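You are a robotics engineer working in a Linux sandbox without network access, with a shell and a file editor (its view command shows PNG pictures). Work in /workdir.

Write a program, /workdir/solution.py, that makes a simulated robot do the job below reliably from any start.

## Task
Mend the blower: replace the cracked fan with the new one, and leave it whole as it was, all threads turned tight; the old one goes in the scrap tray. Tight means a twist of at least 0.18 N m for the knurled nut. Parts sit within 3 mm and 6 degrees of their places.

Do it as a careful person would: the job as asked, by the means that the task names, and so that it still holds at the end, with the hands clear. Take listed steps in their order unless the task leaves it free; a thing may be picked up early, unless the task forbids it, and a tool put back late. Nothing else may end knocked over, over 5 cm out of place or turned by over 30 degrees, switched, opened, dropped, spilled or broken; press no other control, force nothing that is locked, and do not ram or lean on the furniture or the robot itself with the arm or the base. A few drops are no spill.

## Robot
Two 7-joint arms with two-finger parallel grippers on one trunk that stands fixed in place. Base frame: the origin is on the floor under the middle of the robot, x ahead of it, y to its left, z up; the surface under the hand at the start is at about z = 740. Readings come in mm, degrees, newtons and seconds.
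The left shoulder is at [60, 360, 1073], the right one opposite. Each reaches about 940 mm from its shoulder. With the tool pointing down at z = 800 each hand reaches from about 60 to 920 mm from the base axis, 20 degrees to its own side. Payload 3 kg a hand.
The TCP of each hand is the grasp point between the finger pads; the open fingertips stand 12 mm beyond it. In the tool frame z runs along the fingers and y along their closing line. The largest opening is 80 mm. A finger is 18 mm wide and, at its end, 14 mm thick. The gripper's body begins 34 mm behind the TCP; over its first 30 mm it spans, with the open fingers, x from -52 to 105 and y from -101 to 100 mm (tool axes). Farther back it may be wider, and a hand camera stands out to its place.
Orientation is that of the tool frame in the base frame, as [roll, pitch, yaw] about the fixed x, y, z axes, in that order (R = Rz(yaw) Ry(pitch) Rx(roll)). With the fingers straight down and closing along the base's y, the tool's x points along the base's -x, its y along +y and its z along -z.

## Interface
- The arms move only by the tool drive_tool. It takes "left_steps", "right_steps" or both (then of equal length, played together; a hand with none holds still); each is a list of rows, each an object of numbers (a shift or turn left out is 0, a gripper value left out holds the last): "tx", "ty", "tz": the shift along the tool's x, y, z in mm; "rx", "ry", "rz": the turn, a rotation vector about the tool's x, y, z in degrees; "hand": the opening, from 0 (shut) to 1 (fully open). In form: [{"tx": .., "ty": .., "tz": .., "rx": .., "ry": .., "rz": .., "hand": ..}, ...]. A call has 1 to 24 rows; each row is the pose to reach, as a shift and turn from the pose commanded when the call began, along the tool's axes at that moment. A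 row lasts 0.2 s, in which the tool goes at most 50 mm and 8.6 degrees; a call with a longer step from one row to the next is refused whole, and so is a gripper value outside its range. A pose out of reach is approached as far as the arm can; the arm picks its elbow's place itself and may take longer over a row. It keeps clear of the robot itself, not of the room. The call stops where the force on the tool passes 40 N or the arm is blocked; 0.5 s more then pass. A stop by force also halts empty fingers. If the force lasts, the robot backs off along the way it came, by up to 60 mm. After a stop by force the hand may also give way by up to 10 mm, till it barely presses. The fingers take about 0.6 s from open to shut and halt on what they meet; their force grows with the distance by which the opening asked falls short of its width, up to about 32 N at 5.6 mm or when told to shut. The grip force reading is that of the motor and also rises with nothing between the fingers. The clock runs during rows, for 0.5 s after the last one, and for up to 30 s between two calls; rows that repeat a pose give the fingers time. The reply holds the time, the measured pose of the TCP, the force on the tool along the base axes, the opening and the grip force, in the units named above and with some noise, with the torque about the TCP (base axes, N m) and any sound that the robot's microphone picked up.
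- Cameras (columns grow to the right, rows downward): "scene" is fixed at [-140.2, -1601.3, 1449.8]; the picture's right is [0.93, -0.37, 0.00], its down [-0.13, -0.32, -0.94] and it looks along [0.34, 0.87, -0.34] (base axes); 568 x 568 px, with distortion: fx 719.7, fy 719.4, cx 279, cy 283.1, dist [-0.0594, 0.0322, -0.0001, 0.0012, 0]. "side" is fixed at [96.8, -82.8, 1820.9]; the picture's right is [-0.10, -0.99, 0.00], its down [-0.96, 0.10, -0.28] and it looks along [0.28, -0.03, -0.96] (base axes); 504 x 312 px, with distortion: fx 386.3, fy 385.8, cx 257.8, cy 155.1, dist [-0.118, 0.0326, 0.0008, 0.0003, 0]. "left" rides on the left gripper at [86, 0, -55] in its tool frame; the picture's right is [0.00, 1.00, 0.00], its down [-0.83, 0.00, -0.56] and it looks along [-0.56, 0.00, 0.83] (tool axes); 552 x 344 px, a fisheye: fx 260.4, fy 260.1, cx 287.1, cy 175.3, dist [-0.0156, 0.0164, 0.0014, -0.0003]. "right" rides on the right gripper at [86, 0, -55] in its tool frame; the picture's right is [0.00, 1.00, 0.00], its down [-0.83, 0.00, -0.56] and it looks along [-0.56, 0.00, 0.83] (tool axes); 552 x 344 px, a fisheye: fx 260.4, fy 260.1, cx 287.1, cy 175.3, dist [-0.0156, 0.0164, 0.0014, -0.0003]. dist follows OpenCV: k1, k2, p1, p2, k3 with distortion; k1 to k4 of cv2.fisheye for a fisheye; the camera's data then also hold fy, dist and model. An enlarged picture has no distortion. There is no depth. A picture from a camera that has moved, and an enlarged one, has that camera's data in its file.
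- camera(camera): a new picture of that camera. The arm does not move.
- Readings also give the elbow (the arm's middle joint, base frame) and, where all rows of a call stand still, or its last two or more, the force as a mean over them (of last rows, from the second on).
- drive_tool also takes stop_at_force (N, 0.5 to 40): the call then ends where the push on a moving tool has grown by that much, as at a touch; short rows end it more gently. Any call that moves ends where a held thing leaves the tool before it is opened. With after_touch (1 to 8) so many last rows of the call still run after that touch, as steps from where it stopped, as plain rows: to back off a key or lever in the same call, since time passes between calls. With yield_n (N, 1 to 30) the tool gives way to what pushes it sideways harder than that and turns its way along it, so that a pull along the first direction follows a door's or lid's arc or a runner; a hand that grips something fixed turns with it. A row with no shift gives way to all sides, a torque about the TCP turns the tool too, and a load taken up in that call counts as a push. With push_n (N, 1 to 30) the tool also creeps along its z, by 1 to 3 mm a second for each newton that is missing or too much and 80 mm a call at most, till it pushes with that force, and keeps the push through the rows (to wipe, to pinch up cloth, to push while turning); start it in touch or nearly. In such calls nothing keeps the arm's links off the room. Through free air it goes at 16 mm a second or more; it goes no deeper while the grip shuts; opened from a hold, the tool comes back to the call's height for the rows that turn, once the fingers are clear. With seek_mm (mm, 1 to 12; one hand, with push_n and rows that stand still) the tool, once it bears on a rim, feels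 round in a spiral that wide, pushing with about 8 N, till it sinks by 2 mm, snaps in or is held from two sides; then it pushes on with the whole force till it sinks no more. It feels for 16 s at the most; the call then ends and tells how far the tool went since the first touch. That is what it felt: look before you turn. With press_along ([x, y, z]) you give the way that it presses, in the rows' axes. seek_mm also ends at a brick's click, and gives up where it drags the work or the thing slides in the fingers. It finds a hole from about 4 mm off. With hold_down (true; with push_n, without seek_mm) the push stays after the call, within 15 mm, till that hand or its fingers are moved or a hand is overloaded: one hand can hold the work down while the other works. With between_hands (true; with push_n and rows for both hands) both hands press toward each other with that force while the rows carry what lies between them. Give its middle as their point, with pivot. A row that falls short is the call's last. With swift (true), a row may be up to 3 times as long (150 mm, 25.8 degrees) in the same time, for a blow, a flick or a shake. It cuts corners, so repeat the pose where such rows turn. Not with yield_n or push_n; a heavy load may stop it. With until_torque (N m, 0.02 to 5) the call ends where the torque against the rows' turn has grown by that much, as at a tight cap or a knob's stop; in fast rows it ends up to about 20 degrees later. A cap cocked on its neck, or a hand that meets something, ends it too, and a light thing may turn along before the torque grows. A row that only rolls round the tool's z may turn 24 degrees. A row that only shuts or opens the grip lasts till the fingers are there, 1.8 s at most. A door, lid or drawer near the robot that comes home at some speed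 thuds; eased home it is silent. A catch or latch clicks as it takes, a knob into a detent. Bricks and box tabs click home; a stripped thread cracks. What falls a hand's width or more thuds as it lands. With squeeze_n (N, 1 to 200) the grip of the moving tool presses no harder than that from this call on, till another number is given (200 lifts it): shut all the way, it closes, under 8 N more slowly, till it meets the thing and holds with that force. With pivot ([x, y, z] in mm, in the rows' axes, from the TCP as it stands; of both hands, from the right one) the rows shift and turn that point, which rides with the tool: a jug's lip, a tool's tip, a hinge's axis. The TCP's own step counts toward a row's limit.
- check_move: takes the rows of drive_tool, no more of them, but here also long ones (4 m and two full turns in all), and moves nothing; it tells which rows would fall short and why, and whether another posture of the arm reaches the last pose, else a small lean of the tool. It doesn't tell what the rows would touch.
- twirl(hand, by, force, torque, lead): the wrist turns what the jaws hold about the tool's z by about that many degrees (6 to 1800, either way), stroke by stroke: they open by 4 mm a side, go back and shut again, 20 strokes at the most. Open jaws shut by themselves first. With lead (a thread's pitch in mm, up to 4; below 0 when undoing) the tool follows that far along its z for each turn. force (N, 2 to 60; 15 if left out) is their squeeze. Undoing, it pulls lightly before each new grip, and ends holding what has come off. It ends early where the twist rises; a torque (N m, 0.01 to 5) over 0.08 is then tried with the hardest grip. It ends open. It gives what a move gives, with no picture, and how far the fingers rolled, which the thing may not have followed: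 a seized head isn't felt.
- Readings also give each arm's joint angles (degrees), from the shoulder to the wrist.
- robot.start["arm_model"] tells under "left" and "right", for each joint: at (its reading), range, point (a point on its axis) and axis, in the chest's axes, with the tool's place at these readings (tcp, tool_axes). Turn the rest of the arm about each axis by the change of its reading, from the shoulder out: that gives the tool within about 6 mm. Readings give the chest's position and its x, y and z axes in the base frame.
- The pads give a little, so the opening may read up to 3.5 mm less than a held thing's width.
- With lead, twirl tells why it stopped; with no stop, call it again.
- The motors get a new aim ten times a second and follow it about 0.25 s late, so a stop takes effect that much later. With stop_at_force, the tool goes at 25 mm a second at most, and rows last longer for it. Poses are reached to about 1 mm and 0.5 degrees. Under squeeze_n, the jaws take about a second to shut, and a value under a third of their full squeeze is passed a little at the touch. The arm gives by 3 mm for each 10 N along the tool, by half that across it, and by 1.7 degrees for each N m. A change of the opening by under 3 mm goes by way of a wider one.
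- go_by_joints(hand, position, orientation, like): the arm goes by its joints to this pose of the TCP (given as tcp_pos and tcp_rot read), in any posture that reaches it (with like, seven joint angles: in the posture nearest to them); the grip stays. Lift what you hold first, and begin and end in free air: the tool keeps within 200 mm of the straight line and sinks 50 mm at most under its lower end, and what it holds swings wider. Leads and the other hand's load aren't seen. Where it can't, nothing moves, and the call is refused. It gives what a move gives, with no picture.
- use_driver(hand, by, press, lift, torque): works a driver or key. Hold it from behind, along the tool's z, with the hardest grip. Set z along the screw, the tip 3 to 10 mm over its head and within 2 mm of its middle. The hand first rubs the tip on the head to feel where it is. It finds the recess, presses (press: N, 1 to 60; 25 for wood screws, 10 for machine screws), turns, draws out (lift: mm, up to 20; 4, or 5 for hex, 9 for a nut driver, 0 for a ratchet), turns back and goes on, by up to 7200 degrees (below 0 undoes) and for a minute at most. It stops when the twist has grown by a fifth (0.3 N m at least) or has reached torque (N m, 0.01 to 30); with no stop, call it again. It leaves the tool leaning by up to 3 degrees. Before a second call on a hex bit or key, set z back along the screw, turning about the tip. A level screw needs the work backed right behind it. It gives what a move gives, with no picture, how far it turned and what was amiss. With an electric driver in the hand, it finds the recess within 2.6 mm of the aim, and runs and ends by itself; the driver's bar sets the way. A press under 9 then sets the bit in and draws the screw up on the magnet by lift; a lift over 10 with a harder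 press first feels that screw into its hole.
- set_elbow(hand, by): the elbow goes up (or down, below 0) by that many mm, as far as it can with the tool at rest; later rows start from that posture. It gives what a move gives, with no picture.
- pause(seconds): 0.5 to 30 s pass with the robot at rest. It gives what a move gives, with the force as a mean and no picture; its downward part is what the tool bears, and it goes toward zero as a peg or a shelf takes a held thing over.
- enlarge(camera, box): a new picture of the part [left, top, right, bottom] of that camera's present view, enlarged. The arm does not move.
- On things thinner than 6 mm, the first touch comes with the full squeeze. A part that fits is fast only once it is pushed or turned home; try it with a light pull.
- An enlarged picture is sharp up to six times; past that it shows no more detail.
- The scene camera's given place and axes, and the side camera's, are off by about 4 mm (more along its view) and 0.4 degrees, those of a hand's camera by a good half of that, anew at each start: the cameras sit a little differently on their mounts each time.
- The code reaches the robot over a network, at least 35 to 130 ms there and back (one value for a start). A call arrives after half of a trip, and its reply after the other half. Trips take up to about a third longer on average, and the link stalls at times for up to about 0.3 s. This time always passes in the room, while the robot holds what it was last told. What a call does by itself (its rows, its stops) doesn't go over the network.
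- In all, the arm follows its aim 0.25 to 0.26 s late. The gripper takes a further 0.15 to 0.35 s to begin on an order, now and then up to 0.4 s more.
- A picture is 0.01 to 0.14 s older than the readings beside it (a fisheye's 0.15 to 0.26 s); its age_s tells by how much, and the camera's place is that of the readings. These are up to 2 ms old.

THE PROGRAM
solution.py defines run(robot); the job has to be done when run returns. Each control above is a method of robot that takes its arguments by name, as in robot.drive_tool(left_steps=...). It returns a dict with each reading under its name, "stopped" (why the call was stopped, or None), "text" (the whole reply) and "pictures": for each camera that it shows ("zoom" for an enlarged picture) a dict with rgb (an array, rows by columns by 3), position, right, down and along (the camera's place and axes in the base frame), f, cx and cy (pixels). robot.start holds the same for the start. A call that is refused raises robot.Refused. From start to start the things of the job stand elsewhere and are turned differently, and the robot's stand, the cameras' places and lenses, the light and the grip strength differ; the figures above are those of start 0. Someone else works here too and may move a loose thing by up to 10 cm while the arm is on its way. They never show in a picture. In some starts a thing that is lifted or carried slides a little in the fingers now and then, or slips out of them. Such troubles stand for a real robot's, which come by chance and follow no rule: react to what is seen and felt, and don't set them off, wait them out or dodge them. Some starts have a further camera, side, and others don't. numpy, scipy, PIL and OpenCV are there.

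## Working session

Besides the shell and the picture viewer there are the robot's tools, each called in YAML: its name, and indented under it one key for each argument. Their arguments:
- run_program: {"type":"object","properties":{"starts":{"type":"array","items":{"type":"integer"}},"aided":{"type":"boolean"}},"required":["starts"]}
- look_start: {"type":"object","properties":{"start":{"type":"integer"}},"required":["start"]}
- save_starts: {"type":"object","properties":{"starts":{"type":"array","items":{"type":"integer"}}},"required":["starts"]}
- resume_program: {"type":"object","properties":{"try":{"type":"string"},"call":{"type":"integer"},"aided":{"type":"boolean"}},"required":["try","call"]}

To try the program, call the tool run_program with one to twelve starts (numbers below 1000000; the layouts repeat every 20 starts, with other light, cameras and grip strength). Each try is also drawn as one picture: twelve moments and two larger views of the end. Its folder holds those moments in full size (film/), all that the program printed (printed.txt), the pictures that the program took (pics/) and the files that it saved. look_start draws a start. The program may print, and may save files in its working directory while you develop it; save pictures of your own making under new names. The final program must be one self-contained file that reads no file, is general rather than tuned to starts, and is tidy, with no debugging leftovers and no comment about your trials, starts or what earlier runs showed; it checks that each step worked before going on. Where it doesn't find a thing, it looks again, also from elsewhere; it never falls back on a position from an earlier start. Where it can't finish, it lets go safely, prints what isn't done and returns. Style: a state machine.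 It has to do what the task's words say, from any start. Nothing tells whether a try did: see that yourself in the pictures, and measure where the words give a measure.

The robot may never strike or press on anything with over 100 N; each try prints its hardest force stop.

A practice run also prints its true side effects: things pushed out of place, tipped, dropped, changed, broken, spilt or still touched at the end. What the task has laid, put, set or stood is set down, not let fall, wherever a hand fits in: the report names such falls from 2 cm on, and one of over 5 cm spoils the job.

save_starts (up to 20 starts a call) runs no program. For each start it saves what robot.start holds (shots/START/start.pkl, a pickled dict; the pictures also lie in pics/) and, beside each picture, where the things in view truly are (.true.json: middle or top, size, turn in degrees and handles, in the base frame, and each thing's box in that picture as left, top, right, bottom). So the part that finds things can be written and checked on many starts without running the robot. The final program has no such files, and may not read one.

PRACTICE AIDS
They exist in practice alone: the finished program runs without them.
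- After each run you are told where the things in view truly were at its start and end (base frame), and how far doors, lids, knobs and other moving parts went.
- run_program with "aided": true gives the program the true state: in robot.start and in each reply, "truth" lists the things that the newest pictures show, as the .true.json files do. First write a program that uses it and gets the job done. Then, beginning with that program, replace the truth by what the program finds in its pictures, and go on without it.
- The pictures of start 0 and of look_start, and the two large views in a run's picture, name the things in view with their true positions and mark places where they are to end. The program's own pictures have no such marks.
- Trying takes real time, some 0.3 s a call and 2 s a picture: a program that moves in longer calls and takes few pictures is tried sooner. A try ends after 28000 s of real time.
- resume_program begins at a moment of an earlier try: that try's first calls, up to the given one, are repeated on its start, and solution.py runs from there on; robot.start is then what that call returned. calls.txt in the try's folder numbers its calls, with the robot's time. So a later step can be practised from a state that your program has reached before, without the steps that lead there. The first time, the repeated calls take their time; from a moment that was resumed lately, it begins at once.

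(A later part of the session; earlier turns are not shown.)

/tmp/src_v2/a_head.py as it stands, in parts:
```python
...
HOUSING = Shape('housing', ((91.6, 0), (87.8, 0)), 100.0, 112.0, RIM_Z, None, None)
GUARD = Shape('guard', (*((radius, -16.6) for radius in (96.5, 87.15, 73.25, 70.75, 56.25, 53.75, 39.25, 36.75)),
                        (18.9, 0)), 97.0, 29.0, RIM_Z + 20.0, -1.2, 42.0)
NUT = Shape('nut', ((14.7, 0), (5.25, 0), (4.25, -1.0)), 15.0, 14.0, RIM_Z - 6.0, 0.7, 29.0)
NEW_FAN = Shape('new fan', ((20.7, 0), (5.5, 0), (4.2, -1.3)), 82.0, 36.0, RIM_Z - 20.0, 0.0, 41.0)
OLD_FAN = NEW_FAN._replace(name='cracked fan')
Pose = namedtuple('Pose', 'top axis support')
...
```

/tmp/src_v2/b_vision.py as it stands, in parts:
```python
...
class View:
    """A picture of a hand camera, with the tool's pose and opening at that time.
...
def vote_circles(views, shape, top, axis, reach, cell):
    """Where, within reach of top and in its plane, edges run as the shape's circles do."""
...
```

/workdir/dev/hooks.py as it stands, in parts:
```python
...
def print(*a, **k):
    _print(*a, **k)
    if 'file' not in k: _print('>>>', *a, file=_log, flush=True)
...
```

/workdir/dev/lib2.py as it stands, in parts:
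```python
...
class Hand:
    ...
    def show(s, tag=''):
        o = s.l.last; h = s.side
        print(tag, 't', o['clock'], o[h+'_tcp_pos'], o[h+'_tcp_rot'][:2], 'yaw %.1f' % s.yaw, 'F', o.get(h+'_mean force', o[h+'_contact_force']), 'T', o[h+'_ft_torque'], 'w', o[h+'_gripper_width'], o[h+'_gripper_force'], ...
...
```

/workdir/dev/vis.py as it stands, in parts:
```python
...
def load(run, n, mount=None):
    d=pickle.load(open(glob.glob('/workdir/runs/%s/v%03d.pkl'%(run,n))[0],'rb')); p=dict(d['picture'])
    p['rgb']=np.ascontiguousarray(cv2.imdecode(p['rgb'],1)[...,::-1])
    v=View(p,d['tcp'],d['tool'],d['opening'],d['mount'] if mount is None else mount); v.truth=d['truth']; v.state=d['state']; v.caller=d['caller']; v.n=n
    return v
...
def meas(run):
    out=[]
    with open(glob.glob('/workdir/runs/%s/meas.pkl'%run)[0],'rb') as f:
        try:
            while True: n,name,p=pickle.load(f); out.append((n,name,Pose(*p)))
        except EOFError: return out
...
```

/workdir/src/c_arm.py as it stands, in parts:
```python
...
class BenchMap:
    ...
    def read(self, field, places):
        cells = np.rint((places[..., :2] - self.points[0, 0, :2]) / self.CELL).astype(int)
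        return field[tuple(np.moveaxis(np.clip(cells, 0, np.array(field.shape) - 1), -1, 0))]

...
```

run_program:
  starts: [101,102,103,104,105,106,107,108,109,110,111,112]
  aided: true

```text
start 101: the program ran to its end; ended at 369 s after 200 calls; force stops 0; side effects: fu cracked was dropped, not set down; picture: runs/022_start101/film.png
truly, at the start (base frame, mm): fan housing middle [445.0, 58.0, 796.0], turned -61.0 degrees; fan middle [509.0, 408.0, 758.0], turned 29.0 degrees; knurled nut middle [445.0, 58.0, 839.0], turned -61.0 degrees; fan guard middle [445.0, 58.0, 858.0], turned -61.0 degrees; cracked fan middle [442.0, 54.0, 814.0], turned -61.0 degrees; scrap top [466.0, -334.0, 744.0], turned -119.0 degrees; leaflet middle [797.0, -60.0, 873.0], turned -96.0 degrees; scrap tray middle [466.0, -334.0, 755.0], turned -119.0 degrees
truly, at the end (base frame, mm): fan housing middle [442.0, 59.0, 796.0], turned -56.0 degrees; fan middle [509.0, 408.0, 758.0], turned 29.0 degrees; knurled nut middle [336.0, -169.0, 747.0], turned -109.0 degrees; fan guard middle [735.0, 350.0, 754.0], turned -61.0 degrees; cracked fan middle [400.0, 27.0, 800.0], turned -48.0 degrees; scrap top [466.0, -334.0, 744.0], turned -119.0 degrees; scrap tray middle [466.0, -334.0, 755.0], turned -119.0 degrees
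Could not lay the nut aside: the nut has left the fingers.
Could not lay the cracked fan in the scrap tray: the cracked fan has left the fingers.
Could not lay the cracked fan in the scrap tray: there is no room for the hand.
Could not lay the cracked fan in the scrap tray: there is no room for the hand.
Could not lay the cracked fan in the scrap tray: there is no room for the hand.
Not done: lay the cracked fan in the scrap tray; pick up the new fan; bring the new fan to the shaft; slide the new fan home; pick up the nut; bring the nut to the shaft; start the nut on its thread; run the nut down; tighten the nut; pick up the guard; bring the guard to the housing; press the guard on.

start 102: the program ran to its end; ended at 601 s after 319 calls; force stops 0; side effects: none; picture: runs/022_start102/film.png
truly, at the start (base frame, mm): fan housing middle [433.0, 16.0, 796.0], turned -44.0 degrees; fan middle [531.0, 382.0, 758.0], turned 10.0 degrees; knurled nut middle [433.0, 16.0, 839.0], turned -44.0 degrees; fan guard middle [433.0, 16.0, 858.0], turned -44.0 degrees; cracked fan middle [432.0, 11.0, 814.0], turned -44.0 degrees; scrap top [456.0, -294.0, 744.0], turned -90.0 degrees; leaflet middle [733.0, 23.0, 873.0], turned -83.0 degrees; scrap tray middle [456.0, -294.0, 755.0], turned -90.0 degrees
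truly, at the end (base frame, mm): fan housing middle [433.0, 16.0, 796.0], turned -43.0 degrees; fan middle [431.0, 11.0, 814.0], turned -47.0 degrees; knurled nut middle [433.0, 16.0, 839.0], turned -130.0 degrees; fan guard middle [433.0, 16.0, 858.0], turned -44.0 degrees; cracked fan middle [449.0, -292.0, 762.0], turned -146.0 degrees; scrap top [456.0, -294.0, 744.0], turned -90.0 degrees; scrap tray middle [456.0, -294.0, 755.0], turned -90.0 degrees
Could not lay the cracked fan in the scrap tray: the cracked fan has left the fingers.
Could not bring the nut to the shaft: the nut has left the fingers.
The blower is mended.

start 103: the program ran to its end; ended at 614 s after 342 calls; force stops 0; side effects: none; picture: runs/022_start103/film.png
truly, at the start (base frame, mm): fan housing middle [635.0, -44.0, 796.0], turned -66.0 degrees; fan middle [691.0, 288.0, 758.0], turned 170.0 degrees; knurled nut middle [635.0, -44.0, 839.0], turned -66.0 degrees; fan guard middle [635.0, -44.0, 858.0], turned -66.0 degrees; cracked fan middle [632.0, -48.0, 814.0], turned -66.0 degrees; scrap top [503.0, -382.0, 744.0], turned -93.0 degrees; scrap tray middle [503.0, -382.0, 755.0], turned -93.0 degrees
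truly, at the end (base frame, mm): fan housing middle [634.0, -44.0, 796.0], turned -67.0 degrees; fan middle [632.0, -39.0, 814.0], turned 176.0 degrees; knurled nut middle [634.0, -44.0, 839.0], turned 36.0 degrees; fan guard middle [634.0, -44.0, 858.0], turned -71.0 degrees; cracked fan middle [484.0, -377.0, 762.0], turned -179.0 degrees; scrap top [503.0, -382.0, 744.0], turned -93.0 degrees; scrap tray middle [503.0, -382.0, 755.0], turned -93.0 degrees
Could not lay the cracked fan in the scrap tray: the cracked fan has left the fingers.
Could not bring the guard to the housing: the guard has left the fingers.
The blower is mended.

start 104: the program ran to its end; ended at 480 s after 247 calls; force stops 0; side effects: none; picture: runs/022_start104/film.png
truly, at the start (base frame, mm): fan housing middle [520.0, 113.0, 796.0], turned -67.0 degrees; fan middle [438.0, 379.0, 758.0], turned -21.0 degrees; knurled nut middle [520.0, 113.0, 839.0], turned -67.0 degrees; fan guard middle [520.0, 113.0, 858.0], turned -67.0 degrees; cracked fan middle [516.0, 109.0, 814.0], turned -67.0 degrees; scrap top [443.0, -267.0, 744.0], turned -105.0 degrees; leaflet middle [790.0, -59.0, 873.0], turned -89.0 degrees
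truly, at the end (base frame, mm): fan housing middle [518.0, 112.0, 796.0], turned -67.0 degrees; fan middle [470.0, 100.0, 800.0], turned -74.0 degrees; knurled nut middle [340.0, -64.0, 747.0], turned -144.0 degrees; fan guard middle [676.0, 380.0, 754.0], turned -67.0 degrees; cracked fan middle [440.0, -262.0, 762.0], turned -179.0 degrees; scrap top [443.0, -267.0, 744.0], turned -105.0 degrees; scrap tray middle [443.0, -267.0, 755.0], turned -105.0 degrees
Could not lay the cracked fan in the scrap tray: the cracked fan has left the fingers.
Could not bring the new fan to the shaft: the new fan has left the fingers.
Could not bring the new fan to the shaft: there is no room for the hand.
Could not bring the new fan to the shaft: the fingers met something over the new fan.
Could not bring the new fan to the shaft: the fingers met something over the new fan.
Not done: bring the new fan to the shaft; slide the new fan home; pick up the nut; bring the nut to the shaft; start the nut on its thread; run the nut down; tighten the nut; pick up the guard; bring the guard to the housing; press the guard on.

start 105: the program ran to its end; ended at 538 s after 276 calls; force stops 0; side effects: none; picture: runs/022_start105/film.png
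truly, at the start (base frame, mm): fan housing middle [443.0, -81.0, 796.0], turned -141.0 degrees; fan middle [606.0, 186.0, 758.0], turned -96.0 degrees; knurled nut middle [443.0, -81.0, 839.0], turned -141.0 degrees; fan guard middle [443.0, -81.0, 858.0], turned -141.0 degrees; cracked fan middle [439.0, -79.0, 814.0], turned -141.0 degrees; scrap top [478.0, -397.0, 744.0], turned -123.0 degrees; scrap tray middle [478.0, -397.0, 755.0], turned -123.0 degrees; leaflet middle [769.0, -158.0, 873.0], turned -91.0 degrees
truly, at the end (base frame, mm): fan housing middle [443.0, -78.0, 796.0], turned -139.0 degrees; fan middle [438.0, -76.0, 814.0], turned -144.0 degrees; knurled nut middle [361.0, -60.0, 760.0], turned -88.0 degrees; fan guard middle [360.0, 160.0, 754.0], turned -142.0 degrees; cracked fan middle [479.0, -392.0, 762.0], turned 115.0 degrees; scrap top [478.0, -397.0, 744.0], turned -123.0 degrees; scrap tray middle [478.0, -397.0, 755.0], turned -123.0 degrees
Could not lay the cracked fan in the scrap tray: the cracked fan has left the fingers.
Could not bring the nut to the shaft: the nut has left the fingers.
Could not bring the nut to the shaft: there is no room for the hand.
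Could not bring the nut to the shaft: the nut is nowhere to be seen.
Could not bring the nut to the shaft: the nut is nowhere to be seen.
Not done: bring the nut to the shaft; start the nut on its thread; run the nut down; tighten the nut; pick up the guard; bring the guard to the housing; press the guard on.

start 106: the program ran to its end; ended at 798 s after 468 calls; force stops 0; side effects: none; picture: runs/022_start106/film.png
truly, at the start (base frame, mm): fan housing middle [441.0, -133.0, 796.0], turned -93.0 degrees; fan middle [453.0, 202.0, 758.0], turned -10.0 degrees; knurled nut middle [441.0, -133.0, 839.0], turned -93.0 degrees; fan guard middle [441.0, -133.0, 858.0], turned -93.0 degrees; cracked fan middle [436.0, -135.0, 814.0], turned -93.0 degrees; scrap top [437.0, -418.0, 744.0], turned -75.0 degrees; scrap tray middle [437.0, -418.0, 755.0], turned -75.0 degrees
truly, at the end (base frame, mm): fan housing middle [440.0, -134.0, 796.0], turned -91.0 degrees; fan middle [444.0, -137.0, 814.0], turned 32.0 degrees; knurled nut middle [440.0, -134.0, 839.0], turned -50.0 degrees; fan guard middle [440.0, -134.0, 858.0], turned -93.0 degrees; cracked fan middle [432.0, -413.0, 762.0], turned -163.0 degrees; scrap top [437.0, -418.0, 744.0], turned -75.0 degrees; scrap tray middle [437.0, -418.0, 755.0], turned -75.0 degrees
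Could not lay the nut aside: the nut has left the fingers.
Could not lay the cracked fan in the scrap tray: the cracked fan has left the fingers.
Could not take the cracked fan out: the fingers shut to 0 mm, which is not the cracked fan.
Could not bring the new fan to the shaft: the new fan has left the fingers.
Could not pick up the new fan: the fingers met something over the new fan.
Could not bring the guard to the housing: the guard has left the fingers.
The blower is mended.

start 107: the program ran to its end; ended at 719 s after 409 calls; force stops 0; side effects: none; picture: runs/022_start107/film.png
truly, at the start (base frame, mm): fan housing middle [519.0, -190.0, 796.0], turned -73.0 degrees; fan middle [491.0, 80.0, 758.0], turned 165.0 degrees; knurled nut middle [519.0, -190.0, 839.0], turned -73.0 degrees; fan guard middle [519.0, -190.0, 858.0], turned -73.0 degrees; cracked fan middle [515.0, -194.0, 814.0], turned -73.0 degrees; scrap top [534.0, -455.0, 744.0], turned -93.0 degrees; scrap tray middle [534.0, -455.0, 755.0], turned -93.0 degrees
truly, at the end (base frame, mm): fan housing middle [522.0, -186.0, 796.0], turned -72.0 degrees; fan middle [521.0, -181.0, 814.0], turned 163.0 degrees; knurled nut middle [522.0, -186.0, 839.0], turned 34.0 degrees; fan guard middle [522.0, -186.0, 858.0], turned -73.0 degrees; cracked fan middle [527.0, -460.0, 762.0], turned -75.0 degrees; scrap top [533.0, -457.0, 744.0], turned -93.0 degrees; scrap tray middle [533.0, -457.0, 755.0], turned -93.0 degrees
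Could not lay the cracked fan in the scrap tray: the cracked fan has left the fingers.
Could not lay the cracked fan in the scrap tray: the cracked fan sticks.
Could not take the cracked fan out: the fingers shut to 0 mm, which is not the cracked fan.
Could not bring the new fan to the shaft: the new fan has left the fingers.
The blower is mended.

start 108: the program ran to its end; ended at 219 s after 148 calls; force stops 0; side effects: none; picture: runs/022_start108/film.png
truly, at the start (base frame, mm): fan housing middle [544.0, 31.0, 796.0], turned -93.0 degrees; fan middle [685.0, 448.0, 758.0], turned -124.0 degrees; knurled nut middle [544.0, 31.0, 839.0], turned -93.0 degrees; fan guard middle [544.0, 31.0, 858.0], turned -93.0 degrees; cracked fan middle [539.0, 29.0, 814.0], turned -93.0 degrees; scrap top [621.0, -260.0, 744.0], turned -82.0 degrees; scrap tray middle [621.0, -260.0, 755.0], turned -82.0 degrees
truly, at the end (base frame, mm): fan housing middle [544.0, 31.0, 796.0], turned -93.0 degrees; fan middle [685.0, 448.0, 758.0], turned -124.0 degrees; knurled nut middle [488.0, -86.0, 747.0], turned 180.0 degrees; fan guard middle [514.0, 280.0, 754.0], turned -93.0 degrees; cracked fan middle [539.0, 29.0, 814.0], turned -93.0 degrees; scrap top [621.0, -260.0, 744.0], turned -82.0 degrees; scrap tray middle [621.0, -260.0, 755.0], turned -82.0 degrees
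Could not lay the nut aside: the nut has left the fingers.
Could not lay the nut aside: there is no room for the hand.
Could not lay the nut aside: there is no room for the hand.
Could not lay the nut aside: there is no room for the hand.
Not done: lay the nut aside; take the cracked fan out; lay the cracked fan in the scrap tray; pick up the new fan; bring the new fan to the shaft; slide the new fan home; pick up the nut; bring the nut to the shaft; start the nut on its thread; run the nut down; tighten the nut; pick up the guard; bring the guard to the housing; press the guard on.

start 109: the program ran to its end; ended at 326 s after 159 calls; force stops 0; side effects: none; picture: runs/022_start109/film.png
truly, at the start (base frame, mm): fan housing middle [411.0, -46.0, 796.0], turned -107.0 degrees; fan middle [461.0, 323.0, 758.0], turned -152.0 degrees; knurled nut middle [411.0, -46.0, 839.0], turned -107.0 degrees; fan guard middle [411.0, -46.0, 858.0], turned -107.0 degrees; cracked fan middle [406.0, -47.0, 814.0], turned -107.0 degrees; scrap top [398.0, -344.0, 744.0], turned -66.0 degrees; leaflet middle [715.0, -1.0, 873.0], turned -99.0 degrees; scrap tray middle [398.0, -344.0, 755.0], turned -66.0 degrees
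truly, at the end (base frame, mm): fan housing middle [410.0, -48.0, 796.0], turned -105.0 degrees; fan middle [461.0, 323.0, 758.0], turned -152.0 degrees; knurled nut middle [302.0, -140.0, 754.0], turned 163.0 degrees; fan guard middle [604.0, 505.0, 754.0], turned -104.0 degrees; cracked fan middle [405.0, -49.0, 814.0], turned -105.0 degrees; scrap top [398.0, -344.0, 744.0], turned -66.0 degrees; scrap tray middle [398.0, -344.0, 755.0], turned -66.0 degrees
Could not lay the nut aside: the nut has left the fingers.
Could not lay the nut aside: the nut is nowhere to be seen.
Could not lay the nut aside: the nut is nowhere to be seen.
Could not lay the nut aside: the nut is nowhere to be seen.
Not done: lay the nut aside; take the cracked fan out; lay the cracked fan in the scrap tray; pick up the new fan; bring the new fan to the shaft; slide the new fan home; pick up the nut; bring the nut to the shaft; start the nut on its thread; run the nut down; tighten the nut; pick up the guard; bring the guard to the housing; press the guard on.

start 110: the program ran to its end; ended at 601 s after 312 calls; force stops 0; side effects: none; picture: runs/022_start110/film.png
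truly, at the start (base frame, mm): fan housing middle [412.0, -124.0, 796.0], turned -87.0 degrees; fan middle [521.0, 149.0, 758.0], turned 88.0 degrees; knurled nut middle [412.0, -124.0, 839.0], turned -87.0 degrees; fan guard middle [412.0, -124.0, 858.0], turned -87.0 degrees; cracked fan middle [408.0, -126.0, 814.0], turned -87.0 degrees; scrap top [410.0, -491.0, 744.0], turned -114.0 degrees; leaflet middle [724.0, -255.0, 873.0], turned -103.0 degrees; scrap tray middle [410.0, -491.0, 755.0], turned -114.0 degrees
truly, at the end (base frame, mm): fan housing middle [411.0, -127.0, 796.0], turned -89.0 degrees; fan middle [416.0, -130.0, 814.0], turned 32.0 degrees; knurled nut middle [411.0, -127.0, 839.0], turned 44.0 degrees; fan guard middle [411.0, -127.0, 858.0], turned -87.0 degrees; cracked fan middle [402.0, -499.0, 762.0], turned -102.0 degrees; scrap top [410.0, -491.0, 744.0], turned -114.0 degrees; scrap tray middle [410.0, -491.0, 755.0], turned -114.0 degrees; leaflet middle [724.0, -255.0, 873.0], turned -103.0 degrees
Could not lay the cracked fan in the scrap tray: the cracked fan has left the fingers.
Could not bring the new fan to the shaft: the new fan has left the fingers.
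The blower is mended.

start 111: the program ran to its end; ended at 316 s after 155 calls; force stops 0; side effects: none; picture: runs/022_start111/film.png
truly, at the start (base frame, mm): fan housing middle [441.0, -37.0, 796.0], turned -93.0 degrees; fan middle [417.0, 242.0, 758.0], turned 14.0 degrees; knurled nut middle [441.0, -37.0, 839.0], turned -93.0 degrees; fan guard middle [441.0, -37.0, 858.0], turned -93.0 degrees; cracked fan middle [436.0, -40.0, 814.0], turned -93.0 degrees; scrap top [408.0, -332.0, 744.0], turned -94.0 degrees; scrap tray middle [408.0, -332.0, 755.0], turned -94.0 degrees; leaflet middle [731.0, -66.0, 873.0], turned -99.0 degrees
truly, at the end (base frame, mm): fan housing middle [441.0, -36.0, 796.0], turned -92.0 degrees; fan middle [417.0, 242.0, 758.0], turned 14.0 degrees; knurled nut middle [408.0, -115.0, 760.0], turned -24.0 degrees; fan guard middle [609.0, 380.0, 754.0], turned -93.0 degrees; cracked fan middle [437.0, -39.0, 814.0], turned -80.0 degrees; scrap top [408.0, -332.0, 744.0], turned -94.0 degrees; scrap tray middle [408.0, -332.0, 755.0], turned -94.0 degrees
Could not lay the nut aside: the nut has left the fingers.
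Could not lay the nut aside: the nut is nowhere to be seen.
Could not lay the nut aside: the nut is nowhere to be seen.
Could not lay the nut aside: the nut is nowhere to be seen.
Not done: lay the nut aside; take the cracked fan out; lay the cracked fan in the scrap tray; pick up the new fan; bring the new fan to the shaft; slide the new fan home; pick up the nut; bring the nut to the shaft; start the nut on its thread; run the nut down; tighten the nut; pick up the guard; bring the guard to the housing; press the guard on.

start 112: the program ran to its end; ended at 380 s after 185 calls; force stops 0; side effects: none; picture: runs/022_start112/film.png
truly, at the start (base frame, mm): fan housing middle [448.0, -40.0, 796.0], turned -90.0 degrees; fan middle [602.0, 271.0, 758.0], turned -109.0 degrees; knurled nut middle [448.0, -40.0, 839.0], turned -90.0 degrees; fan guard middle [448.0, -40.0, 858.0], turned -90.0 degrees; cracked fan middle [443.0, -42.0, 814.0], turned -90.0 degrees; scrap top [412.0, -332.0, 744.0], turned -92.0 degrees; leaflet middle [706.0, -97.0, 873.0], turned -95.0 degrees; scrap tray middle [412.0, -332.0, 755.0], turned -92.0 degrees
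truly, at the end (base frame, mm): fan housing middle [448.0, -37.0, 796.0], turned -89.0 degrees; fan middle [602.0, 271.0, 758.0], turned -109.0 degrees; knurled nut middle [438.0, -109.0, 806.0], turned 172.0 degrees; fan guard middle [378.0, 198.0, 754.0], turned -89.0 degrees; cracked fan middle [443.0, -40.0, 814.0], turned -84.0 degrees; scrap top [412.0, -332.0, 744.0], turned -92.0 degrees; scrap tray middle [412.0, -332.0, 755.0], turned -92.0 degrees
Could not lay the nut aside: the nut has left the fingers.
Could not lay the nut aside: there is no room for the hand.
Could not lay the nut aside: there is no room for the hand.
Could not lay the nut aside: there is no room for the hand.
Not done: lay the nut aside; take the cracked fan out; lay the cracked fan in the scrap tray; pick up the new fan; bring the new fan to the shaft; slide the new fan home; pick up the nut; bring the nut to the shaft; start the nut on its thread; run the nut down; tighten the nut; pick up the guard; bring the guard to the housing; press the guard on.
```

```bash
cd /workdir; cat > dev/slips.py <<'E'
import glob, re, sys
n=0
for f in sorted(glob.glob('runs/%s/log.txt' % (sys.argv[1] if len(sys.argv)>1 else '*'))):
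    L=open(f).read().split('\n')
    if not any('STATE undo_nut' in l for l in L): continue
    n+=1
    for i,l in enumerate(L):
        if 'left the fingers' in l and l.startswith('>>>') and not any('INJECT' in x for x in L[max(0,i-4):i]):
            print('==',f.split('/')[1], l[4:70])
            j=i-1; out=[]
            while j>0 and len(out)<4:
                if re.match(r'   \d',L[j]): out.append(re.sub(r' F \[.*?\] T \S+','',L[j])[:150])
                j-=1
            print('\n'.join(out[::-1][-3:]))
print(n)
E
python3 dev/slips.py
```

```text
== 013_start42 Could not take the cracked fan out: the cracked fan has left the f
   185.3 r drive n5 {'stop_at_force': 6.0} [433.4, 16.9, 831.7] [179.9, -0.2, -179.6] w 58.9 0.1 
   187.0 r drive n1  [433.2, 16.9, 831.4] [179.9, -0.2, -179.6] w 40.7 37.7 
   190.2 r drive n11 {'stop_at_force': 10.0} [432.6, 16.1, 883.7] [179.9, -0.2, -179.6] w 0.1 28.6 stopped in row 11 (right hand): the held thing left
== 014_start49 Could not bring the new fan to the shaft: the new fan has left the
   240.4 l drive n1  [466.7, 318.9, 775.8] [-180.0, 0.0, -179.8] w 58.4 0.1 
   242.2 l drive n1  [466.7, 318.9, 776.0] [-179.9, 0.0, -179.8] w 40.7 36.6 
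   244.8 l drive n8  [467.4, 319.3, 905.8] [-180.0, 0.0, -179.8] w 0.2 23.2 stopped in row 8 (left hand): the held thing left the tool; the commanded 
== 014_start49 Could not bring the new fan to the shaft: the new fan has left the
   261.9 l drive n1  [468.5, 317.7, 776.8] [-179.9, -0.3, 179.7] w 58.7 0.1 
   263.7 l drive n1  [468.6, 317.7, 776.9] [-179.9, -0.3, 179.7] w 40.5 36.5 
   266.3 l drive n8  [468.6, 318.0, 906.1] [-179.8, -0.1, 179.7] w 0.0 25.7 stopped in row 8 (left hand): the held thing left the tool; the commanded 
== 014_start51 Could not lay the cracked fan in the scrap tray: the cracked fan h
   186.2 r drive n1  [440.5, -37.5, 832.0] [179.8, 0.1, 180.0] w 41.3 38.0 
   189.0 r drive n11 {'stop_at_force': 10.0} [440.1, -37.9, 883.9] [179.8, -0.1, 180.0] w 41.3 38.4 
   190.8 r drive n3  [440.3, -37.9, 905.3] [-180.0, 0.0, 179.9] w 0.0 29.2 stopped in row 3 (right hand): the held thing left the tool; the commanded 
== 014_start51 Could not bring the guard to the housing: the guard has left the f
   430.6 l drive n1  [605.2, 390.2, 767.5] [-179.8, 0.3, -180.0] w 42.0 38.2 
   432.7 l drive n8  [604.7, 389.4, 901.4] [-179.8, 0.0, -179.9] w 42.0 38.1 
   435.4 l drive n20  [524.5, 179.1, 900.6] [179.9, -0.2, 179.9] w 0.2 26.4 heard: thud | stopped in row 11 (left hand): the held thing left the tool;
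== 015_start60 Could not bring the guard to the housing: the guard has left the f
   446.0 l drive n1  [553.8, 425.8, 768.0] [-179.8, 0.1, -180.0] w 59.7 0.0 
   447.7 l drive n1  [553.7, 426.0, 768.1] [-179.8, 0.1, -179.9] w 42.1 28.3 
   450.3 l drive n8  [552.9, 426.0, 900.1] [179.6, -0.3, 180.0] w 0.1 21.8 stopped in row 8 (left hand): the held thing left the tool; the commanded p
== 015_start60 Could not bring the guard to the housing: the guard has left the f
   466.8 l drive n1  [552.6, 428.2, 767.1] [-179.7, -0.4, -179.8] w 59.9 0.0 
   468.4 l drive n1  [552.7, 428.1, 767.2] [-179.7, -0.4, -179.9] w 42.0 28.8 
   470.8 l drive n8  [552.4, 428.7, 898.3] [180.0, 0.2, -179.9] w 0.0 22.2 stopped in row 8 (left hand): the held thing left the tool; the commanded p
== 017_start81 Could not lay the nut aside: the nut has left the fingers.
   236.8 r drive n6 {'stop_at_force': 4.0} [443.4, 56.6, 859.1] [179.8, 0.0, 57.0] w 27.9 37.1 
   238.5 r drive n4 {'stop_at_force': 10.0} [443.6, 56.4, 876.8] [179.8, 0.0, 57.0] w 27.9 37.1 
   240.1 r drive n16  [443.8, 57.1, 877.7] [179.9, 0.0, 4.4] w 0.1 20.8 stopped in row 5 (right hand): the held thing left the tool; the commanded pos
== 017_start86 Could not undo the nut: the nut has left the fingers.
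   208.8 r drive n13  [439.9, -133.7, 854.5] [179.9, 0.2, 110.6] w 40.5 0.0 stops so far: 1, the hardest at 40 N
   209.9 r drive n1  [439.4, -133.9, 853.8] [-179.9, 0.2, 110.8] w 28.3 40.8 stops so far: 1, the hardest at 40 N
   212.5 r drive n13  [441.5, -134.5, 854.7] [180.0, 0.0, -53.9] w 0.1 26.6 stops so far: 1, the hardest at 40 N | stopped in row 11 (right hand): the
== 022_start112 Could not lay the nut aside: the nut has left the fingers.
   184.8 r drive n4 {'stop_at_force': 10.0} [448.1, -37.1, 877.7] [179.7, 0.1, 49.6] w 28.2 40.3 
   188.7 r drive n16  [447.4, -37.0, 878.9] [-179.7, 0.2, -179.3] w 28.2 40.5 
   191.3 r drive n21  [444.4, -236.0, 876.8] [179.6, -0.1, 179.9] w 0.3 22.4 stopped in row 11 (right hand): the held thing left the tool; the command
60
```

```bash
cd /workdir; cat > dev/show.sh <<'E'
#!/bin/bash
# show.sh run 'start pattern' nlines part [all]
awk "/$2/{f=1} f" runs/$1/log.txt | { [ -z "$5" ] && grep -vE "^   [0-9]" || cat; } | python3 -c "
import sys,re
for l in sys.stdin:
    l=l.rstrip()
    if l.startswith('STATE'):
        h,b=l.split('|')[:2]; l=h+'; '.join(x.strip() for x in b.split(';') if re.match(r'\s*(fan housing|$4) \[',x))
    l=re.sub(r\"'name'.*?'centre'\",'c',l); l=re.sub(r\"'size'.*?\]\",'',l)
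    print(l[:215])
" | head -$3
E
chmod +x dev/show.sh; dev/show.sh 022_start106 'INJECT scrap' 48 'cracked fan|fan'
```

```text
INJECT scrap_old_fan 30
>>> Could not lay the cracked fan in the scrap tray: the cracked fan has left the fingers.
STATE recover 242.3 fan housing [ 442. -132.  852.] -91.0 0; fan [451. 207. 776.] -10.0 0; cracked fan [ 452. -157.  895.] -99.0 37
  FIND v26 cracked fan [ 450.7 -170.8  832. ] sup 0.75 err [ -1.3 -13.8 -63. ] tilt 37 yaw -99.0
  MEASURE v27 cracked fan [ 443.7 -159.5  850.9] axis [-1.3  0.7] sup 0.58 intool [-27.5   1.7 134.2] err [ -8.3  -2.5 -44.1] tilt 37 yaw -99.0
  FIND v26 cracked fan [ 475.7 -165.8  776. ] sup 0.73 err [  23.7   -8.8 -119. ] tilt 37 yaw -99.0
  MEASURE v28 cracked fan [ 468.2 -169.6  771.1] axis [0.1 2.6] sup 0.60 intool [-52.2  -8.5 213.9] err [  16.2  -12.6 -123.9] tilt 37 yaw -99.0
  FIND v30 cracked fan [ 443.2 -155.8  832. ] sup 0.58 err [ -8.8   1.2 -63. ] tilt 37 yaw -99.0
  MEASURE v31 cracked fan [ 452.5 -159.   846.9] axis [ 1.3 -1.7] sup 0.66 intool [-26.7 -11.4 137.5] err [  0.5  -2.  -48.1] tilt 37 yaw -99.0
  FIND v30 cracked fan [ 458.2 -165.8  776. ] sup 0.63 err [   6.2   -8.8 -119. ] tilt 37 yaw -99.0
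  MEASURE v32 cracked fan [ 464.6 -171.2  774.3] axis [-0.  -0.8] sup 0.63 intool [-14.4 -23.9 210. ] err [  12.6  -14.2 -120.7] tilt 37 yaw -99.0
  FIND v34 cracked fan [ 438.2 -168.3  832. ] sup 0.88 err [-13.8 -11.3 -63. ] tilt 37 yaw -99.0
  MEASURE v35 cracked fan [ 434.  -172.9  847.2] axis [-1.3 -1. ] sup 0.56 intool [-33.   11.5 137.9] err [-18.  -15.9 -47.8] tilt 37 yaw -99.0
  FIND v34 cracked fan [ 423.2 -168.3  776. ] sup 0.77 err [ -28.8  -11.3 -119. ] tilt 37 yaw -99.0
  MEASURE v36 cracked fan [ 422.  -168.   783.8] axis [1.8 0.5] sup 0.53 intool [-45.    6.5 201.3] err [ -30.   -11.  -111.2] tilt 37 yaw -99.0
  ASKEW [29, 33, 37] cracked fan [ 453.  -152.9  844.2] tilt 36 az 80 sup 0.78 {c: [446.0, -164.0, 831.0], , 'yaw': -99.0, 'tilt': 37, 'foot_top_z': [768.0, 895.0], 'handles': [[452.0, -157.0, 839.0]]} 350s
STATE put_straight 252.8 fan housing [ 442. -132.  852.] -91.0 0; fan [451. 207. 776.] -10.0 0; cracked fan [ 452. -157.  895.] -99.0 37
  MEASURE v38 cracked fan [ 397.  -647.7  776.6] axis [0. 0.] sup 0.60 intool [-31.4   6.5  55. ] err [25.  10.3  0.6] tilt 0 yaw -175.0
STATE pull_old_fan 316.6 fan housing [ 442. -132.  852.] -91.0 0; fan [451. 207. 776.] -10.0 0; cracked fan [ 372. -658.  776.] -175.0 0
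  MEASURE v39 cracked fan [ 398.2 -648.   775.8] axis [0. 0.] sup 0.65 intool [-25.8  -0.1  54.4] err [26.2 10.  -0.2] tilt 0 yaw -175.0
>>> Could not take the cracked fan out: the fingers shut to 0 mm, which is not the cracked fan.
STATE recover 323.2 fan housing [ 442. -132.  852.] -91.0 0; fan [451. 207. 776.] -10.0 0; cracked fan [ 369. -649.  776.] -163.0 0
  FIND v40 cracked fan [ 370.7 -650.5  776. ] sup 0.98 err [ 1.7 -1.5  0. ] tilt 0 yaw -163.0
  MEASURE v41 cracked fan [ 368.9 -648.5  778.1] axis [ 0.1 -1.2] sup 1.00 intool [  4.8  -1.6 206.1] err [-0.1  0.5  2.1] tilt 0 yaw -163.0
  FIND v43 cracked fan [ 368.2 -653.   776. ] sup 0.99 err [-0.8 -4.   0. ] tilt 0 yaw -163.0
  MEASURE v44 cracked fan [ 370.  -649.4  777.8] axis [-0.4  1.9] sup 0.88 intool [-22.4  29.1 207.8] err [ 1.  -0.4  1.8] tilt 0 yaw -163.0
STATE pull_old_fan 330.1 fan housing [ 442. -132.  852.] -91.0 0; fan [451. 207. 776.] -10.0 0; cracked fan [ 369. -649.  776.] -163.0 0
  MEASURE v45 cracked fan [ 368.9 -648.7  777.3] axis [0. 0.] sup 0.87 intool [-23.6   0.5  54.1] err [-0.1  0.3  1.3] tilt 0 yaw -163.0
STATE scrap_old_fan 340.3 fan housing [ 442. -132.  852.] -91.0 0; fan [451. 207. 776.] -10.0 0; cracked fan [ 369. -649.  776.] -163.0 0
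  MEASURE v47 cracked fan [ 436.3 -416.9  780. ] axis [0. 0.] sup 0.81 intool [-25.2   0.9  54.3] err [1.3 0.1 0. ] tilt 0 yaw -163.0
STATE pick_new_fan 354.5 fan housing [ 442. -132.  852.] -91.0 0; fan [451. 207. 776.] -10.0 0; cracked fan [ 435. -417.  780.] -163.0 0
  MEASURE v48 housing [ 441.7 -131.4  851.8] axis [0. 0.] sup 0.57 intool [-24.    0.   55.1] err [-0.3  0.6 -0.2] tilt 0 yaw -91.0
  MEASURE v49 new fan [450.3 207.6 776.1] axis [0. 0.] sup 0.85 intool [-22.2   1.9  55.2] err [-0.7  0.6  0.1] tilt 0 yaw -10.0
STATE bring_new_fan 374.9 fan housing [ 442. -132.  852.] -91.0 0; fan [451. 208. 776.] -10.0 0; cracked fan [ 435. -417.  780.] -163.0 0
INJECT bring_new_fan 150
>>> Could not bring the new fan to the shaft: the new fan has left the fingers.
STATE recover 383.7 fan housing [ 442. -132.  852.] -91.0 0; fan [428.  50. 776.] -47.0 0; cracked fan [ 435. -417.  780.] -163.0 0
  FIND v51 new fan [411.5  47.2 832. ] sup 0.81 err [-16.5  -2.8  56. ] tilt 0 yaw -47.0
  MEASURE v52 new fan [405.9  46.2 825.7] axis [1.4 0.5] sup 0.49 intool [ 12.4  26.4 159.3] err [-22.1  -3.8  49.7] tilt 0 yaw -47.0
  FIND v51 new fan [429.   52.2 776. ] sup 0.95 err [1.  2.2 0. ] tilt 0 yaw -47.0
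  MEASURE v53 new fan [426.9  50.4 778.1] axis [ 0. -0.] sup 1.00 intool [ -8.7  30.7 206.9] err [-1.1  0.4  2.1] tilt 0 yaw -47.0
  FIND v55 new fan [429.   64.8 832. ] sup 0.72 err [ 1.  14.8 56. ] tilt 0 yaw -47.0
  MEASURE v56 new fan [432.3  65.1 825.4] axis [0.9 0.1] sup 0.62 intool [ 20.3 -10.  159.4] err [ 4.3 15.1 49.4] tilt 0 yaw -47.0
  FIND v55 new fan [426.5  49.8 776. ] sup 0.91 err [-1.5 -0.2  0. ] tilt 0 yaw -47.0
  MEASURE v57 new fan [428.2  51.4 777.8] axis [0.3 0.1] sup 0.99 intool [  6.7 -14.1 207.1] err [0.2 1.4 1.8] tilt 0 yaw -47.0
STATE put_straight 391.5 fan housing [ 442. -132.  852.] -91.0 0; fan [428.  50. 776.] -47.0 0; cracked fan [ 435. -417.  780.] -163.0 0
  MEASURE v58 new fan [505.3 386.2 777.1] axis [0. 0.] sup 0.90 intool [-25.5   1.   53.2] err [-0.7  1.2  1.1] tilt 0 yaw 28.0
STATE pick_new_fan 424.1 fan housing [ 442. -132.  852.] -91.0 0; fan [506. 385. 776.] 28.0 0; cracked fan [ 435. -417.  780.] -163.0 0Exception ignored on flushing sys.stdout:
BrokenPipeError: [Errno 32] Broken pipe
```

```bash
cd /workdir; cat dev/vis.py | head -30; cat > dev/sup1.py <<'E'
import sys, glob, pickle
sys.path.insert(0,'dev')
from vis import *
SH={s.name:s for s in (HOUSING,GUARD,NUT,NEW_FAN,OLD_FAN)}
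NM={'housing': 'fan housing', 'guard': 'fan guard', 'nut': 'knurled nut', 'new fan': 'fan', 'cracked fan': 'cracked fan'}
out=[]
for d in sorted(glob.glob('runs/015*')+glob.glob('runs/022*')+glob.glob('runs/017*')):
    run=d.split('/')[1]
    f=open(d+'/meas.pkl','rb')
    while True:
        try: n,name,p=pickle.load(f)
        except EOFError: break
        D=pickle.load(open(f'{d}/v{n:03d}.pkl','rb'))
        pic=dict(D['picture']); pic['rgb']=cv2.imdecode(pic['rgb'],1)[...,::-1]
        v=View(pic,D['tcp'],D['tool'],D['opening'],D['mount'])
        t=D['truth'].get(NM[name])
        if t is None: continue
        xy=t['handles'][0] if 'handles' in t else t['centre']
        top=np.array([xy[0],xy[1],t['foot_top_z'][1]])
        p=Pose(*p); s=SH[name]
        big=s.circles[0][0]>50
        votes=[vote_circles([v],s,p.top,p.axis,c,c).support for c in ((0.8,1.2,1.8) if big else (0.4,0.6,0.9))]
        out.append((run,n,name,D['state'],D['opening'],p.top-top,t['tilt'],p.support,votes,((p.top-v.tcp)@v.tool)[2]))
pickle.dump(out,open('/tmp/sup1.pkl','wb'))
print(len(out))
E
time python3 dev/sup1.py
```

```text
import pickle, sys, time, glob
exec(open('/workdir/src/a_head.py').read()); exec(open('/workdir/src/b_vision.py').read())
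from PIL import Image
np.set_printoptions(precision=2, suppress=True, linewidth=200)
CAMT=np.array([86.,0,-55]); a=math.atan2(0.56,0.83)
CAMR=np.array([[0,1,0],[-math.cos(a),0,-math.sin(a)],[-math.sin(a),0,math.cos(a)]]).T
def tool_of(p):
    R=np.array([p['right'],p['down'],p['along']]).T@CAMR.T
    return np.array(p['position'])-R@CAMT, R
def old(path, z='', opening=80, mount=None):
    p=pickle.load(open(path+'.pkl','rb')); tcp,R=tool_of(p)
    if z: p=pickle.load(open(path+z+'.pkl','rb'))
    return View(p,tcp,R,opening,np.zeros(6) if mount is None else mount)
def draw(view, shape, pose, name=None, scale=1):
    im=cv2.resize(view.picture['rgb'],None,fx=scale,fy=scale,interpolation=cv2.INTER_CUBIC)
    if pose is not None:
        for u,v in (view.project(circle_points(shape,pose.top,pose.axis)[0])+0.5)*scale-0.5:
            if abs(u)<5000 and abs(v)<5000: cv2.circle(im,(int(round(u)),int(round(v))),1,(255,0,255),-1)
    if name: Image.fromarray(im).save('/workdir/pics/'+name+'.png')
    return im
exec(open('/workdir/src/c_arm.py').read()); exec(open('/workdir/src/d_job.py').read())
def load(run, n, mount=None):
    d=pickle.load(open(glob.glob('/workdir/runs/%s/v%03d.pkl'%(run,n))[0],'rb')); p=dict(d['picture'])
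    p['rgb']=np.ascontiguousarray(cv2.imdecode(p['rgb'],1)[...,::-1])
    v=View(p,d['tcp'],d['tool'],d['opening'],d['mount'] if mount is None else mount); v.truth=d['truth']; v.state=d['state']; v.caller=d['caller']; v.n=n
    return v
NAMES = {'housing': 'fan housing', 'guard': 'fan guard', 'nut': 'knurled nut', 'new fan': 'fan', 'cracked fan': 'cracked fan'}
def ttop(v,shape):
    t=v.truth[NAMES[shape.name]]; xy=t['handles'][0] if 'handles' in t else t['centre']
    return np.array([xy[0],xy[1],t['foot_top_z'][1]],float)
900
real	1m46.084s
user	1m35.573s
sys	0m8.818s
```

```bash
cd /workdir; cat > dev/sup2.py <<'E'
import pickle, numpy as np, collections
np.set_printoptions(precision=2, suppress=True, linewidth=200)
O=pickle.load(open('/tmp/sup1.pkl','rb'))
G=collections.defaultdict(list)
for run,n,name,state,op,err,tilt,sup,votes,dz in O:
    held = dz<20
    ok = np.hypot(*err[:2])<3.5 and tilt<4 and abs(err[2])<6
    bad = np.hypot(*err[:2])>7 or abs(err[2])>15
    if held: ok,bad=True,False
    if ok or bad: G[(name.replace('cracked ','').replace('new ',''),'held' if held else 'near' if dz<100 else 'far','ok' if ok else 'BAD')].append([sup,*votes])
for k in sorted(G):
    a=np.array(G[k]); q=(0,5,50) if k[2]=='ok' else (50,95,100)
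    print(k,len(a),' | '.join(str(np.percentile(a[:,i],q)) for i in range(4)))
E
python3 dev/sup2.py
```

```text
('fan', 'far', 'BAD') 99 [0.57 0.66 0.91] | [0.23 0.55 0.91] | [0.27 0.61 0.92] | [0.28 0.64 0.92]
('fan', 'far', 'ok') 12 [0.88 0.9  0.97] | [0.87 0.88 0.92] | [0.88 0.88 0.92] | [0.87 0.87 0.91]
('fan', 'held', 'ok') 19 [0.53 0.82 0.88] | [0.34 0.51 0.65] | [0.33 0.48 0.65] | [0.35 0.48 0.61]
('fan', 'near', 'BAD') 11 [0.6  0.65 0.65] | [0.16 0.22 0.24] | [0.18 0.25 0.26] | [0.19 0.3  0.34]
('fan', 'near', 'ok') 115 [0.72 0.74 0.82] | [0.61 0.65 0.73] | [0.58 0.62 0.74] | [0.54 0.58 0.71]
('guard', 'far', 'BAD') 10 [0.33 0.37 0.37] | [0.47 0.55 0.56] | [0.48 0.55 0.56] | [0.46 0.5  0.52]
('guard', 'far', 'ok') 33 [0.58 0.6  0.79] | [0.72 0.73 0.74] | [0.66 0.66 0.68] | [0.53 0.54 0.56]
('guard', 'held', 'ok') 18 [0.27 0.35 0.43] | [0.47 0.48 0.5 ] | [0.44 0.44 0.47] | [0.38 0.38 0.41]
('guard', 'near', 'ok') 172 [0.41 0.45 0.65] | [0.63 0.65 0.69] | [0.57 0.6  0.64] | [0.47 0.5  0.53]
('housing', 'far', 'ok') 28 [0.58 0.59 0.79] | [0.91 0.93 0.95] | [0.91 0.93 0.94] | [0.89 0.91 0.92]
('housing', 'near', 'ok') 211 [0.43 0.49 0.56] | [0.59 0.72 0.76] | [0.59 0.7  0.74] | [0.59 0.65 0.69]
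('nut', 'far', 'BAD') 14 [0.53 0.62 0.64] | [0.45 0.56 0.62] | [0.48 0.59 0.66] | [0.53 0.66 0.74]
('nut', 'far', 'ok') 21 [0.91 0.92 0.94] | [0.83 0.87 0.96] | [0.84 0.85 0.96] | [0.83 0.83 0.95]
('nut', 'held', 'ok') 18 [0.85 0.86 0.91] | [0.79 0.82 0.85] | [0.76 0.8  0.83] | [0.76 0.76 0.82]
('nut', 'near', 'ok') 66 [0.89 0.9  0.96] | [0.73 0.75 0.83] | [0.7  0.74 0.82] | [0.7  0.75 0.86]
```

```bash
cd /workdir; python3 - <<'E'
import pickle, numpy as np
np.set_printoptions(precision=2, suppress=True, linewidth=200)
O=pickle.load(open('/tmp/sup1.pkl','rb'))
for run,n,name,state,op,err,tilt,sup,votes,dz in O:
    if 'fan' in name and dz<20: print(run,n,state,err,tilt,round(sup,2),np.array(votes),round(dz,1))
for run,n,name,state,op,err,tilt,sup,votes,dz in O:
    if 'fan' in name and dz>100 and votes[0]>0.5 and (np.hypot(*err[:2])>7 or abs(err[2])>15): print('far',run,n,state,err,tilt,round(sup,2),np.array(votes),round(dz,1))
E
dev/show.sh 022_start106 'STATE pick_new_fan 424' 12 'fan' all 2>/dev/null;  dev/show.sh 022_start107 'INJECT scrap' 60 'cracked fan' 2>/dev/null | grep -vE "FIND|MEASURE" | head -12
```

```text
015_start53 22 bring_new_fan [ 1.2  -1.63 -0.11] 0 0.89 [0.68 0.69 0.67] 0.8
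015_start54 22 bring_new_fan [-0.36  0.64 -1.06] 0 0.88 [0.57 0.53 0.55] 0.4
015_start55 22 bring_new_fan [ 0.94 -0.17 -1.23] 0 0.85 [0.69 0.73 0.75] 0.4
015_start56 22 bring_new_fan [ 0.74  0.18 -1.8 ] 1 0.85 [0.53 0.5  0.49] 0.4
015_start57 22 bring_new_fan [ 1.    0.17 -1.06] 0 0.9 [0.69 0.68 0.65] 0.3
015_start58 22 bring_new_fan [-0.3   0.51 -1.04] 0 0.85 [0.55 0.53 0.52] 0.8
015_start59 22 bring_new_fan [ 1.69  1.38 -2.17] 0 0.88 [0.65 0.66 0.65] 1.7
015_start60 27 bring_new_fan [ 1.63  0.66 -0.5 ] 0 0.87 [0.62 0.63 0.61] 2.9
015_start65 27 bring_new_fan [-0.44  0.1  -1.78] 0 0.88 [0.66 0.65 0.65] 1.6
015_start69 22 bring_new_fan [ 0.2  -1.58 -1.38] 0 0.87 [0.61 0.58 0.58] 1.4
015_start70 22 bring_new_fan [ 1.16 -1.22 -1.18] 0 0.92 [0.7  0.68 0.64] 0.6
015_start71 22 bring_new_fan [ 0.26  0.26 -1.38] 0 0.87 [0.63 0.62 0.61] -0.0
017_start87 34 bring_new_fan [ -0.04   0.9  -25.53] 13 0.53 [0.34 0.33 0.35] 1.3
017_start88 39 bring_new_fan [ 1.96 -0.86 -0.79] 0 0.88 [0.68 0.66 0.66] 0.5
022_start102 36 bring_new_fan [ 1.73  0.04 -1.92] 0 0.92 [0.74 0.71 0.68] 1.1
022_start103 36 bring_new_fan [ 0.96 -0.07 -0.82] 0 0.88 [0.61 0.6  0.61] 1.0
022_start105 36 bring_new_fan [-0.89 -0.24 -0.64] 0 0.89 [0.67 0.65 0.62] 1.8
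022_start106 70 bring_new_fan [ 0.62  0.78 -2.53] 1 0.9 [0.68 0.65 0.61] 2.1
022_start107 65 bring_new_fan [ 1.12  0.31 -2.97] 1 0.86 [0.62 0.57 0.5 ] 0.2
far 017_start87 20 recover [  1.1   -1.46 -30.43] 16 0.91 [0.86 0.87 0.88] 195.2
far 022_start101 37 recover [ -6.55  -0.31 -48.87] 33 0.53 [0.6  0.65 0.7 ] 160.5
far 022_start101 49 recover [ -6.38  -0.67 -49.22] 33 0.58 [0.66 0.7  0.75] 160.6
far 022_start107 27 recover [  0.55   2.54 -31.51] 18 0.78 [0.89 0.91 0.92] 195.0
far 022_start107 35 recover [  2.83   5.02 -34.82] 18 0.44 [0.54 0.6  0.64] 197.7
far 022_start107 39 recover [  1.85   2.42 -30.28] 18 0.86 [0.91 0.92 0.92] 194.6
STATE pick_new_fan 424.1 fan housing [ 442. -132.  852.] -91.0 0; fan [506. 385. 776.] 28.0 0
   425.6 l drive n4  [481.7, 383.7, 911.7] [179.8, 0.0, -179.8] F [-0.2, 0.5, -0.4] T -0.01 w 79.5 0.1
   430.0 l drive n19  [414.4, -131.4, 908.8] [-180.0, 0.0, 179.8] F [-0.1, -0.2, -0.7] T -0.01 w 79.5 0.1
  MEASURE v59 housing [ 441.6 -131.6  851.6] axis [0. 0.] sup 0.62 intool [-27.2  -0.1  57.2] err [-0.4  0.4 -0.4] tilt 0 yaw -91.0
   434.8 l drive n19  [479.7, 387.7, 910.6] [-179.7, 0.0, -180.0] F [-0.4, 0.4, 0.0] T -0.03 w 79.5 0.1
   436.1 l drive n4  [480.5, 386.3, 831.4] [179.8, -0.1, -180.0] F [-0.8, -0.5, 0.4] T -0.01 w 79.5 0.1
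  MEASURE v60 new fan [495.6 391.6 776.7] axis [0. 0.] sup 0.65 intool [-15.2   5.1  54.7] err [ 18.6 -44.4   0.7] tilt 0 yaw 28.0
   437.6 l drive n3  [495.9, 389.8, 794.3] [179.8, -0.1, -180.0] F [0.5, -0.2, -0.4] T 0.0 w 58.8 0.1
   438.9 l drive n5 {'stop_at_force': 6.0} [495.3, 390.8, 788.2] [179.8, -0.1, -180.0] F [0.2, -0.1, 0.6] T -0.01 w 58.8 0.1 stopped in row 4 (left hand): the force on the tool changed by as much as was asked; the c
>>> Could not pick up the new fan: the fingers met something over the new fan.
STATE recover 438.9 fan housing [ 442. -132.  852.] -91.0 0; fan [477. 436. 776.] 28.0 0
   441.1 l drive n8  [495.5, 391.7, 985.1] [-179.7, 0.0, -180.0] F [-0.1, 0.7, 0.2] T -0.01 w 58.8 0.0
INJECT scrap_old_fan 130
>>> Could not lay the cracked fan in the scrap tray: the cracked fan has left the fingers.
STATE recover 211.8 fan housing [ 519. -189.  852.] -71.0 0; cracked fan [ 591. -308.  821.] -93.0 18
  ASKEW [20, 24, 28] cracked fan [ 591.8 -306.3  792.1] tilt 19 az 76 sup 0.84 {c: [585.0, -313.0, 776.0], , 'yaw': -93.0, 'tilt': 18, 'foot_top_z': [731.0, 821.0], 'handles': [[591.0, -308.0, 785.0]]} 380s
STATE put_straight 222.7 fan housing [ 519. -189.  852.] -71.0 0; cracked fan [ 591. -308.  821.] -93.0 18
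>>> Could not lay the cracked fan in the scrap tray: the cracked fan sticks.
STATE recover 269.9 fan housing [ 520. -188.  852.] -71.0 0; cracked fan [ 594. -309.  875.] -98.0 22
  ASKEW [32, 36, 40] cracked fan [ 609.9 -306.9  789.9] tilt 19 az 44 sup 0.88 {c: [601.0, -312.0, 773.0], , 'yaw': -106.0, 'tilt': 18, 'foot_top_z': [725.0, 821.0], 'handles': [[608.0, -309.0, 782.0]]} 284s
STATE put_straight 287.6 fan housing [ 520. -188.  852.] -71.0 0; cracked fan [ 608. -309.  821.] -106.0 18
STATE pull_old_fan 353.2 fan housing [ 520. -188.  852.] -71.0 0; cracked fan [ 485. -699.  776.] -76.0 0
>>> Could not take the cracked fan out: the fingers shut to 0 mm, which is not the cracked fan.
STATE recover 360.8 fan housing [ 520. -188.  852.] -71.0 0; cracked fan [ 485. -699.  776.] -76.0 0
```

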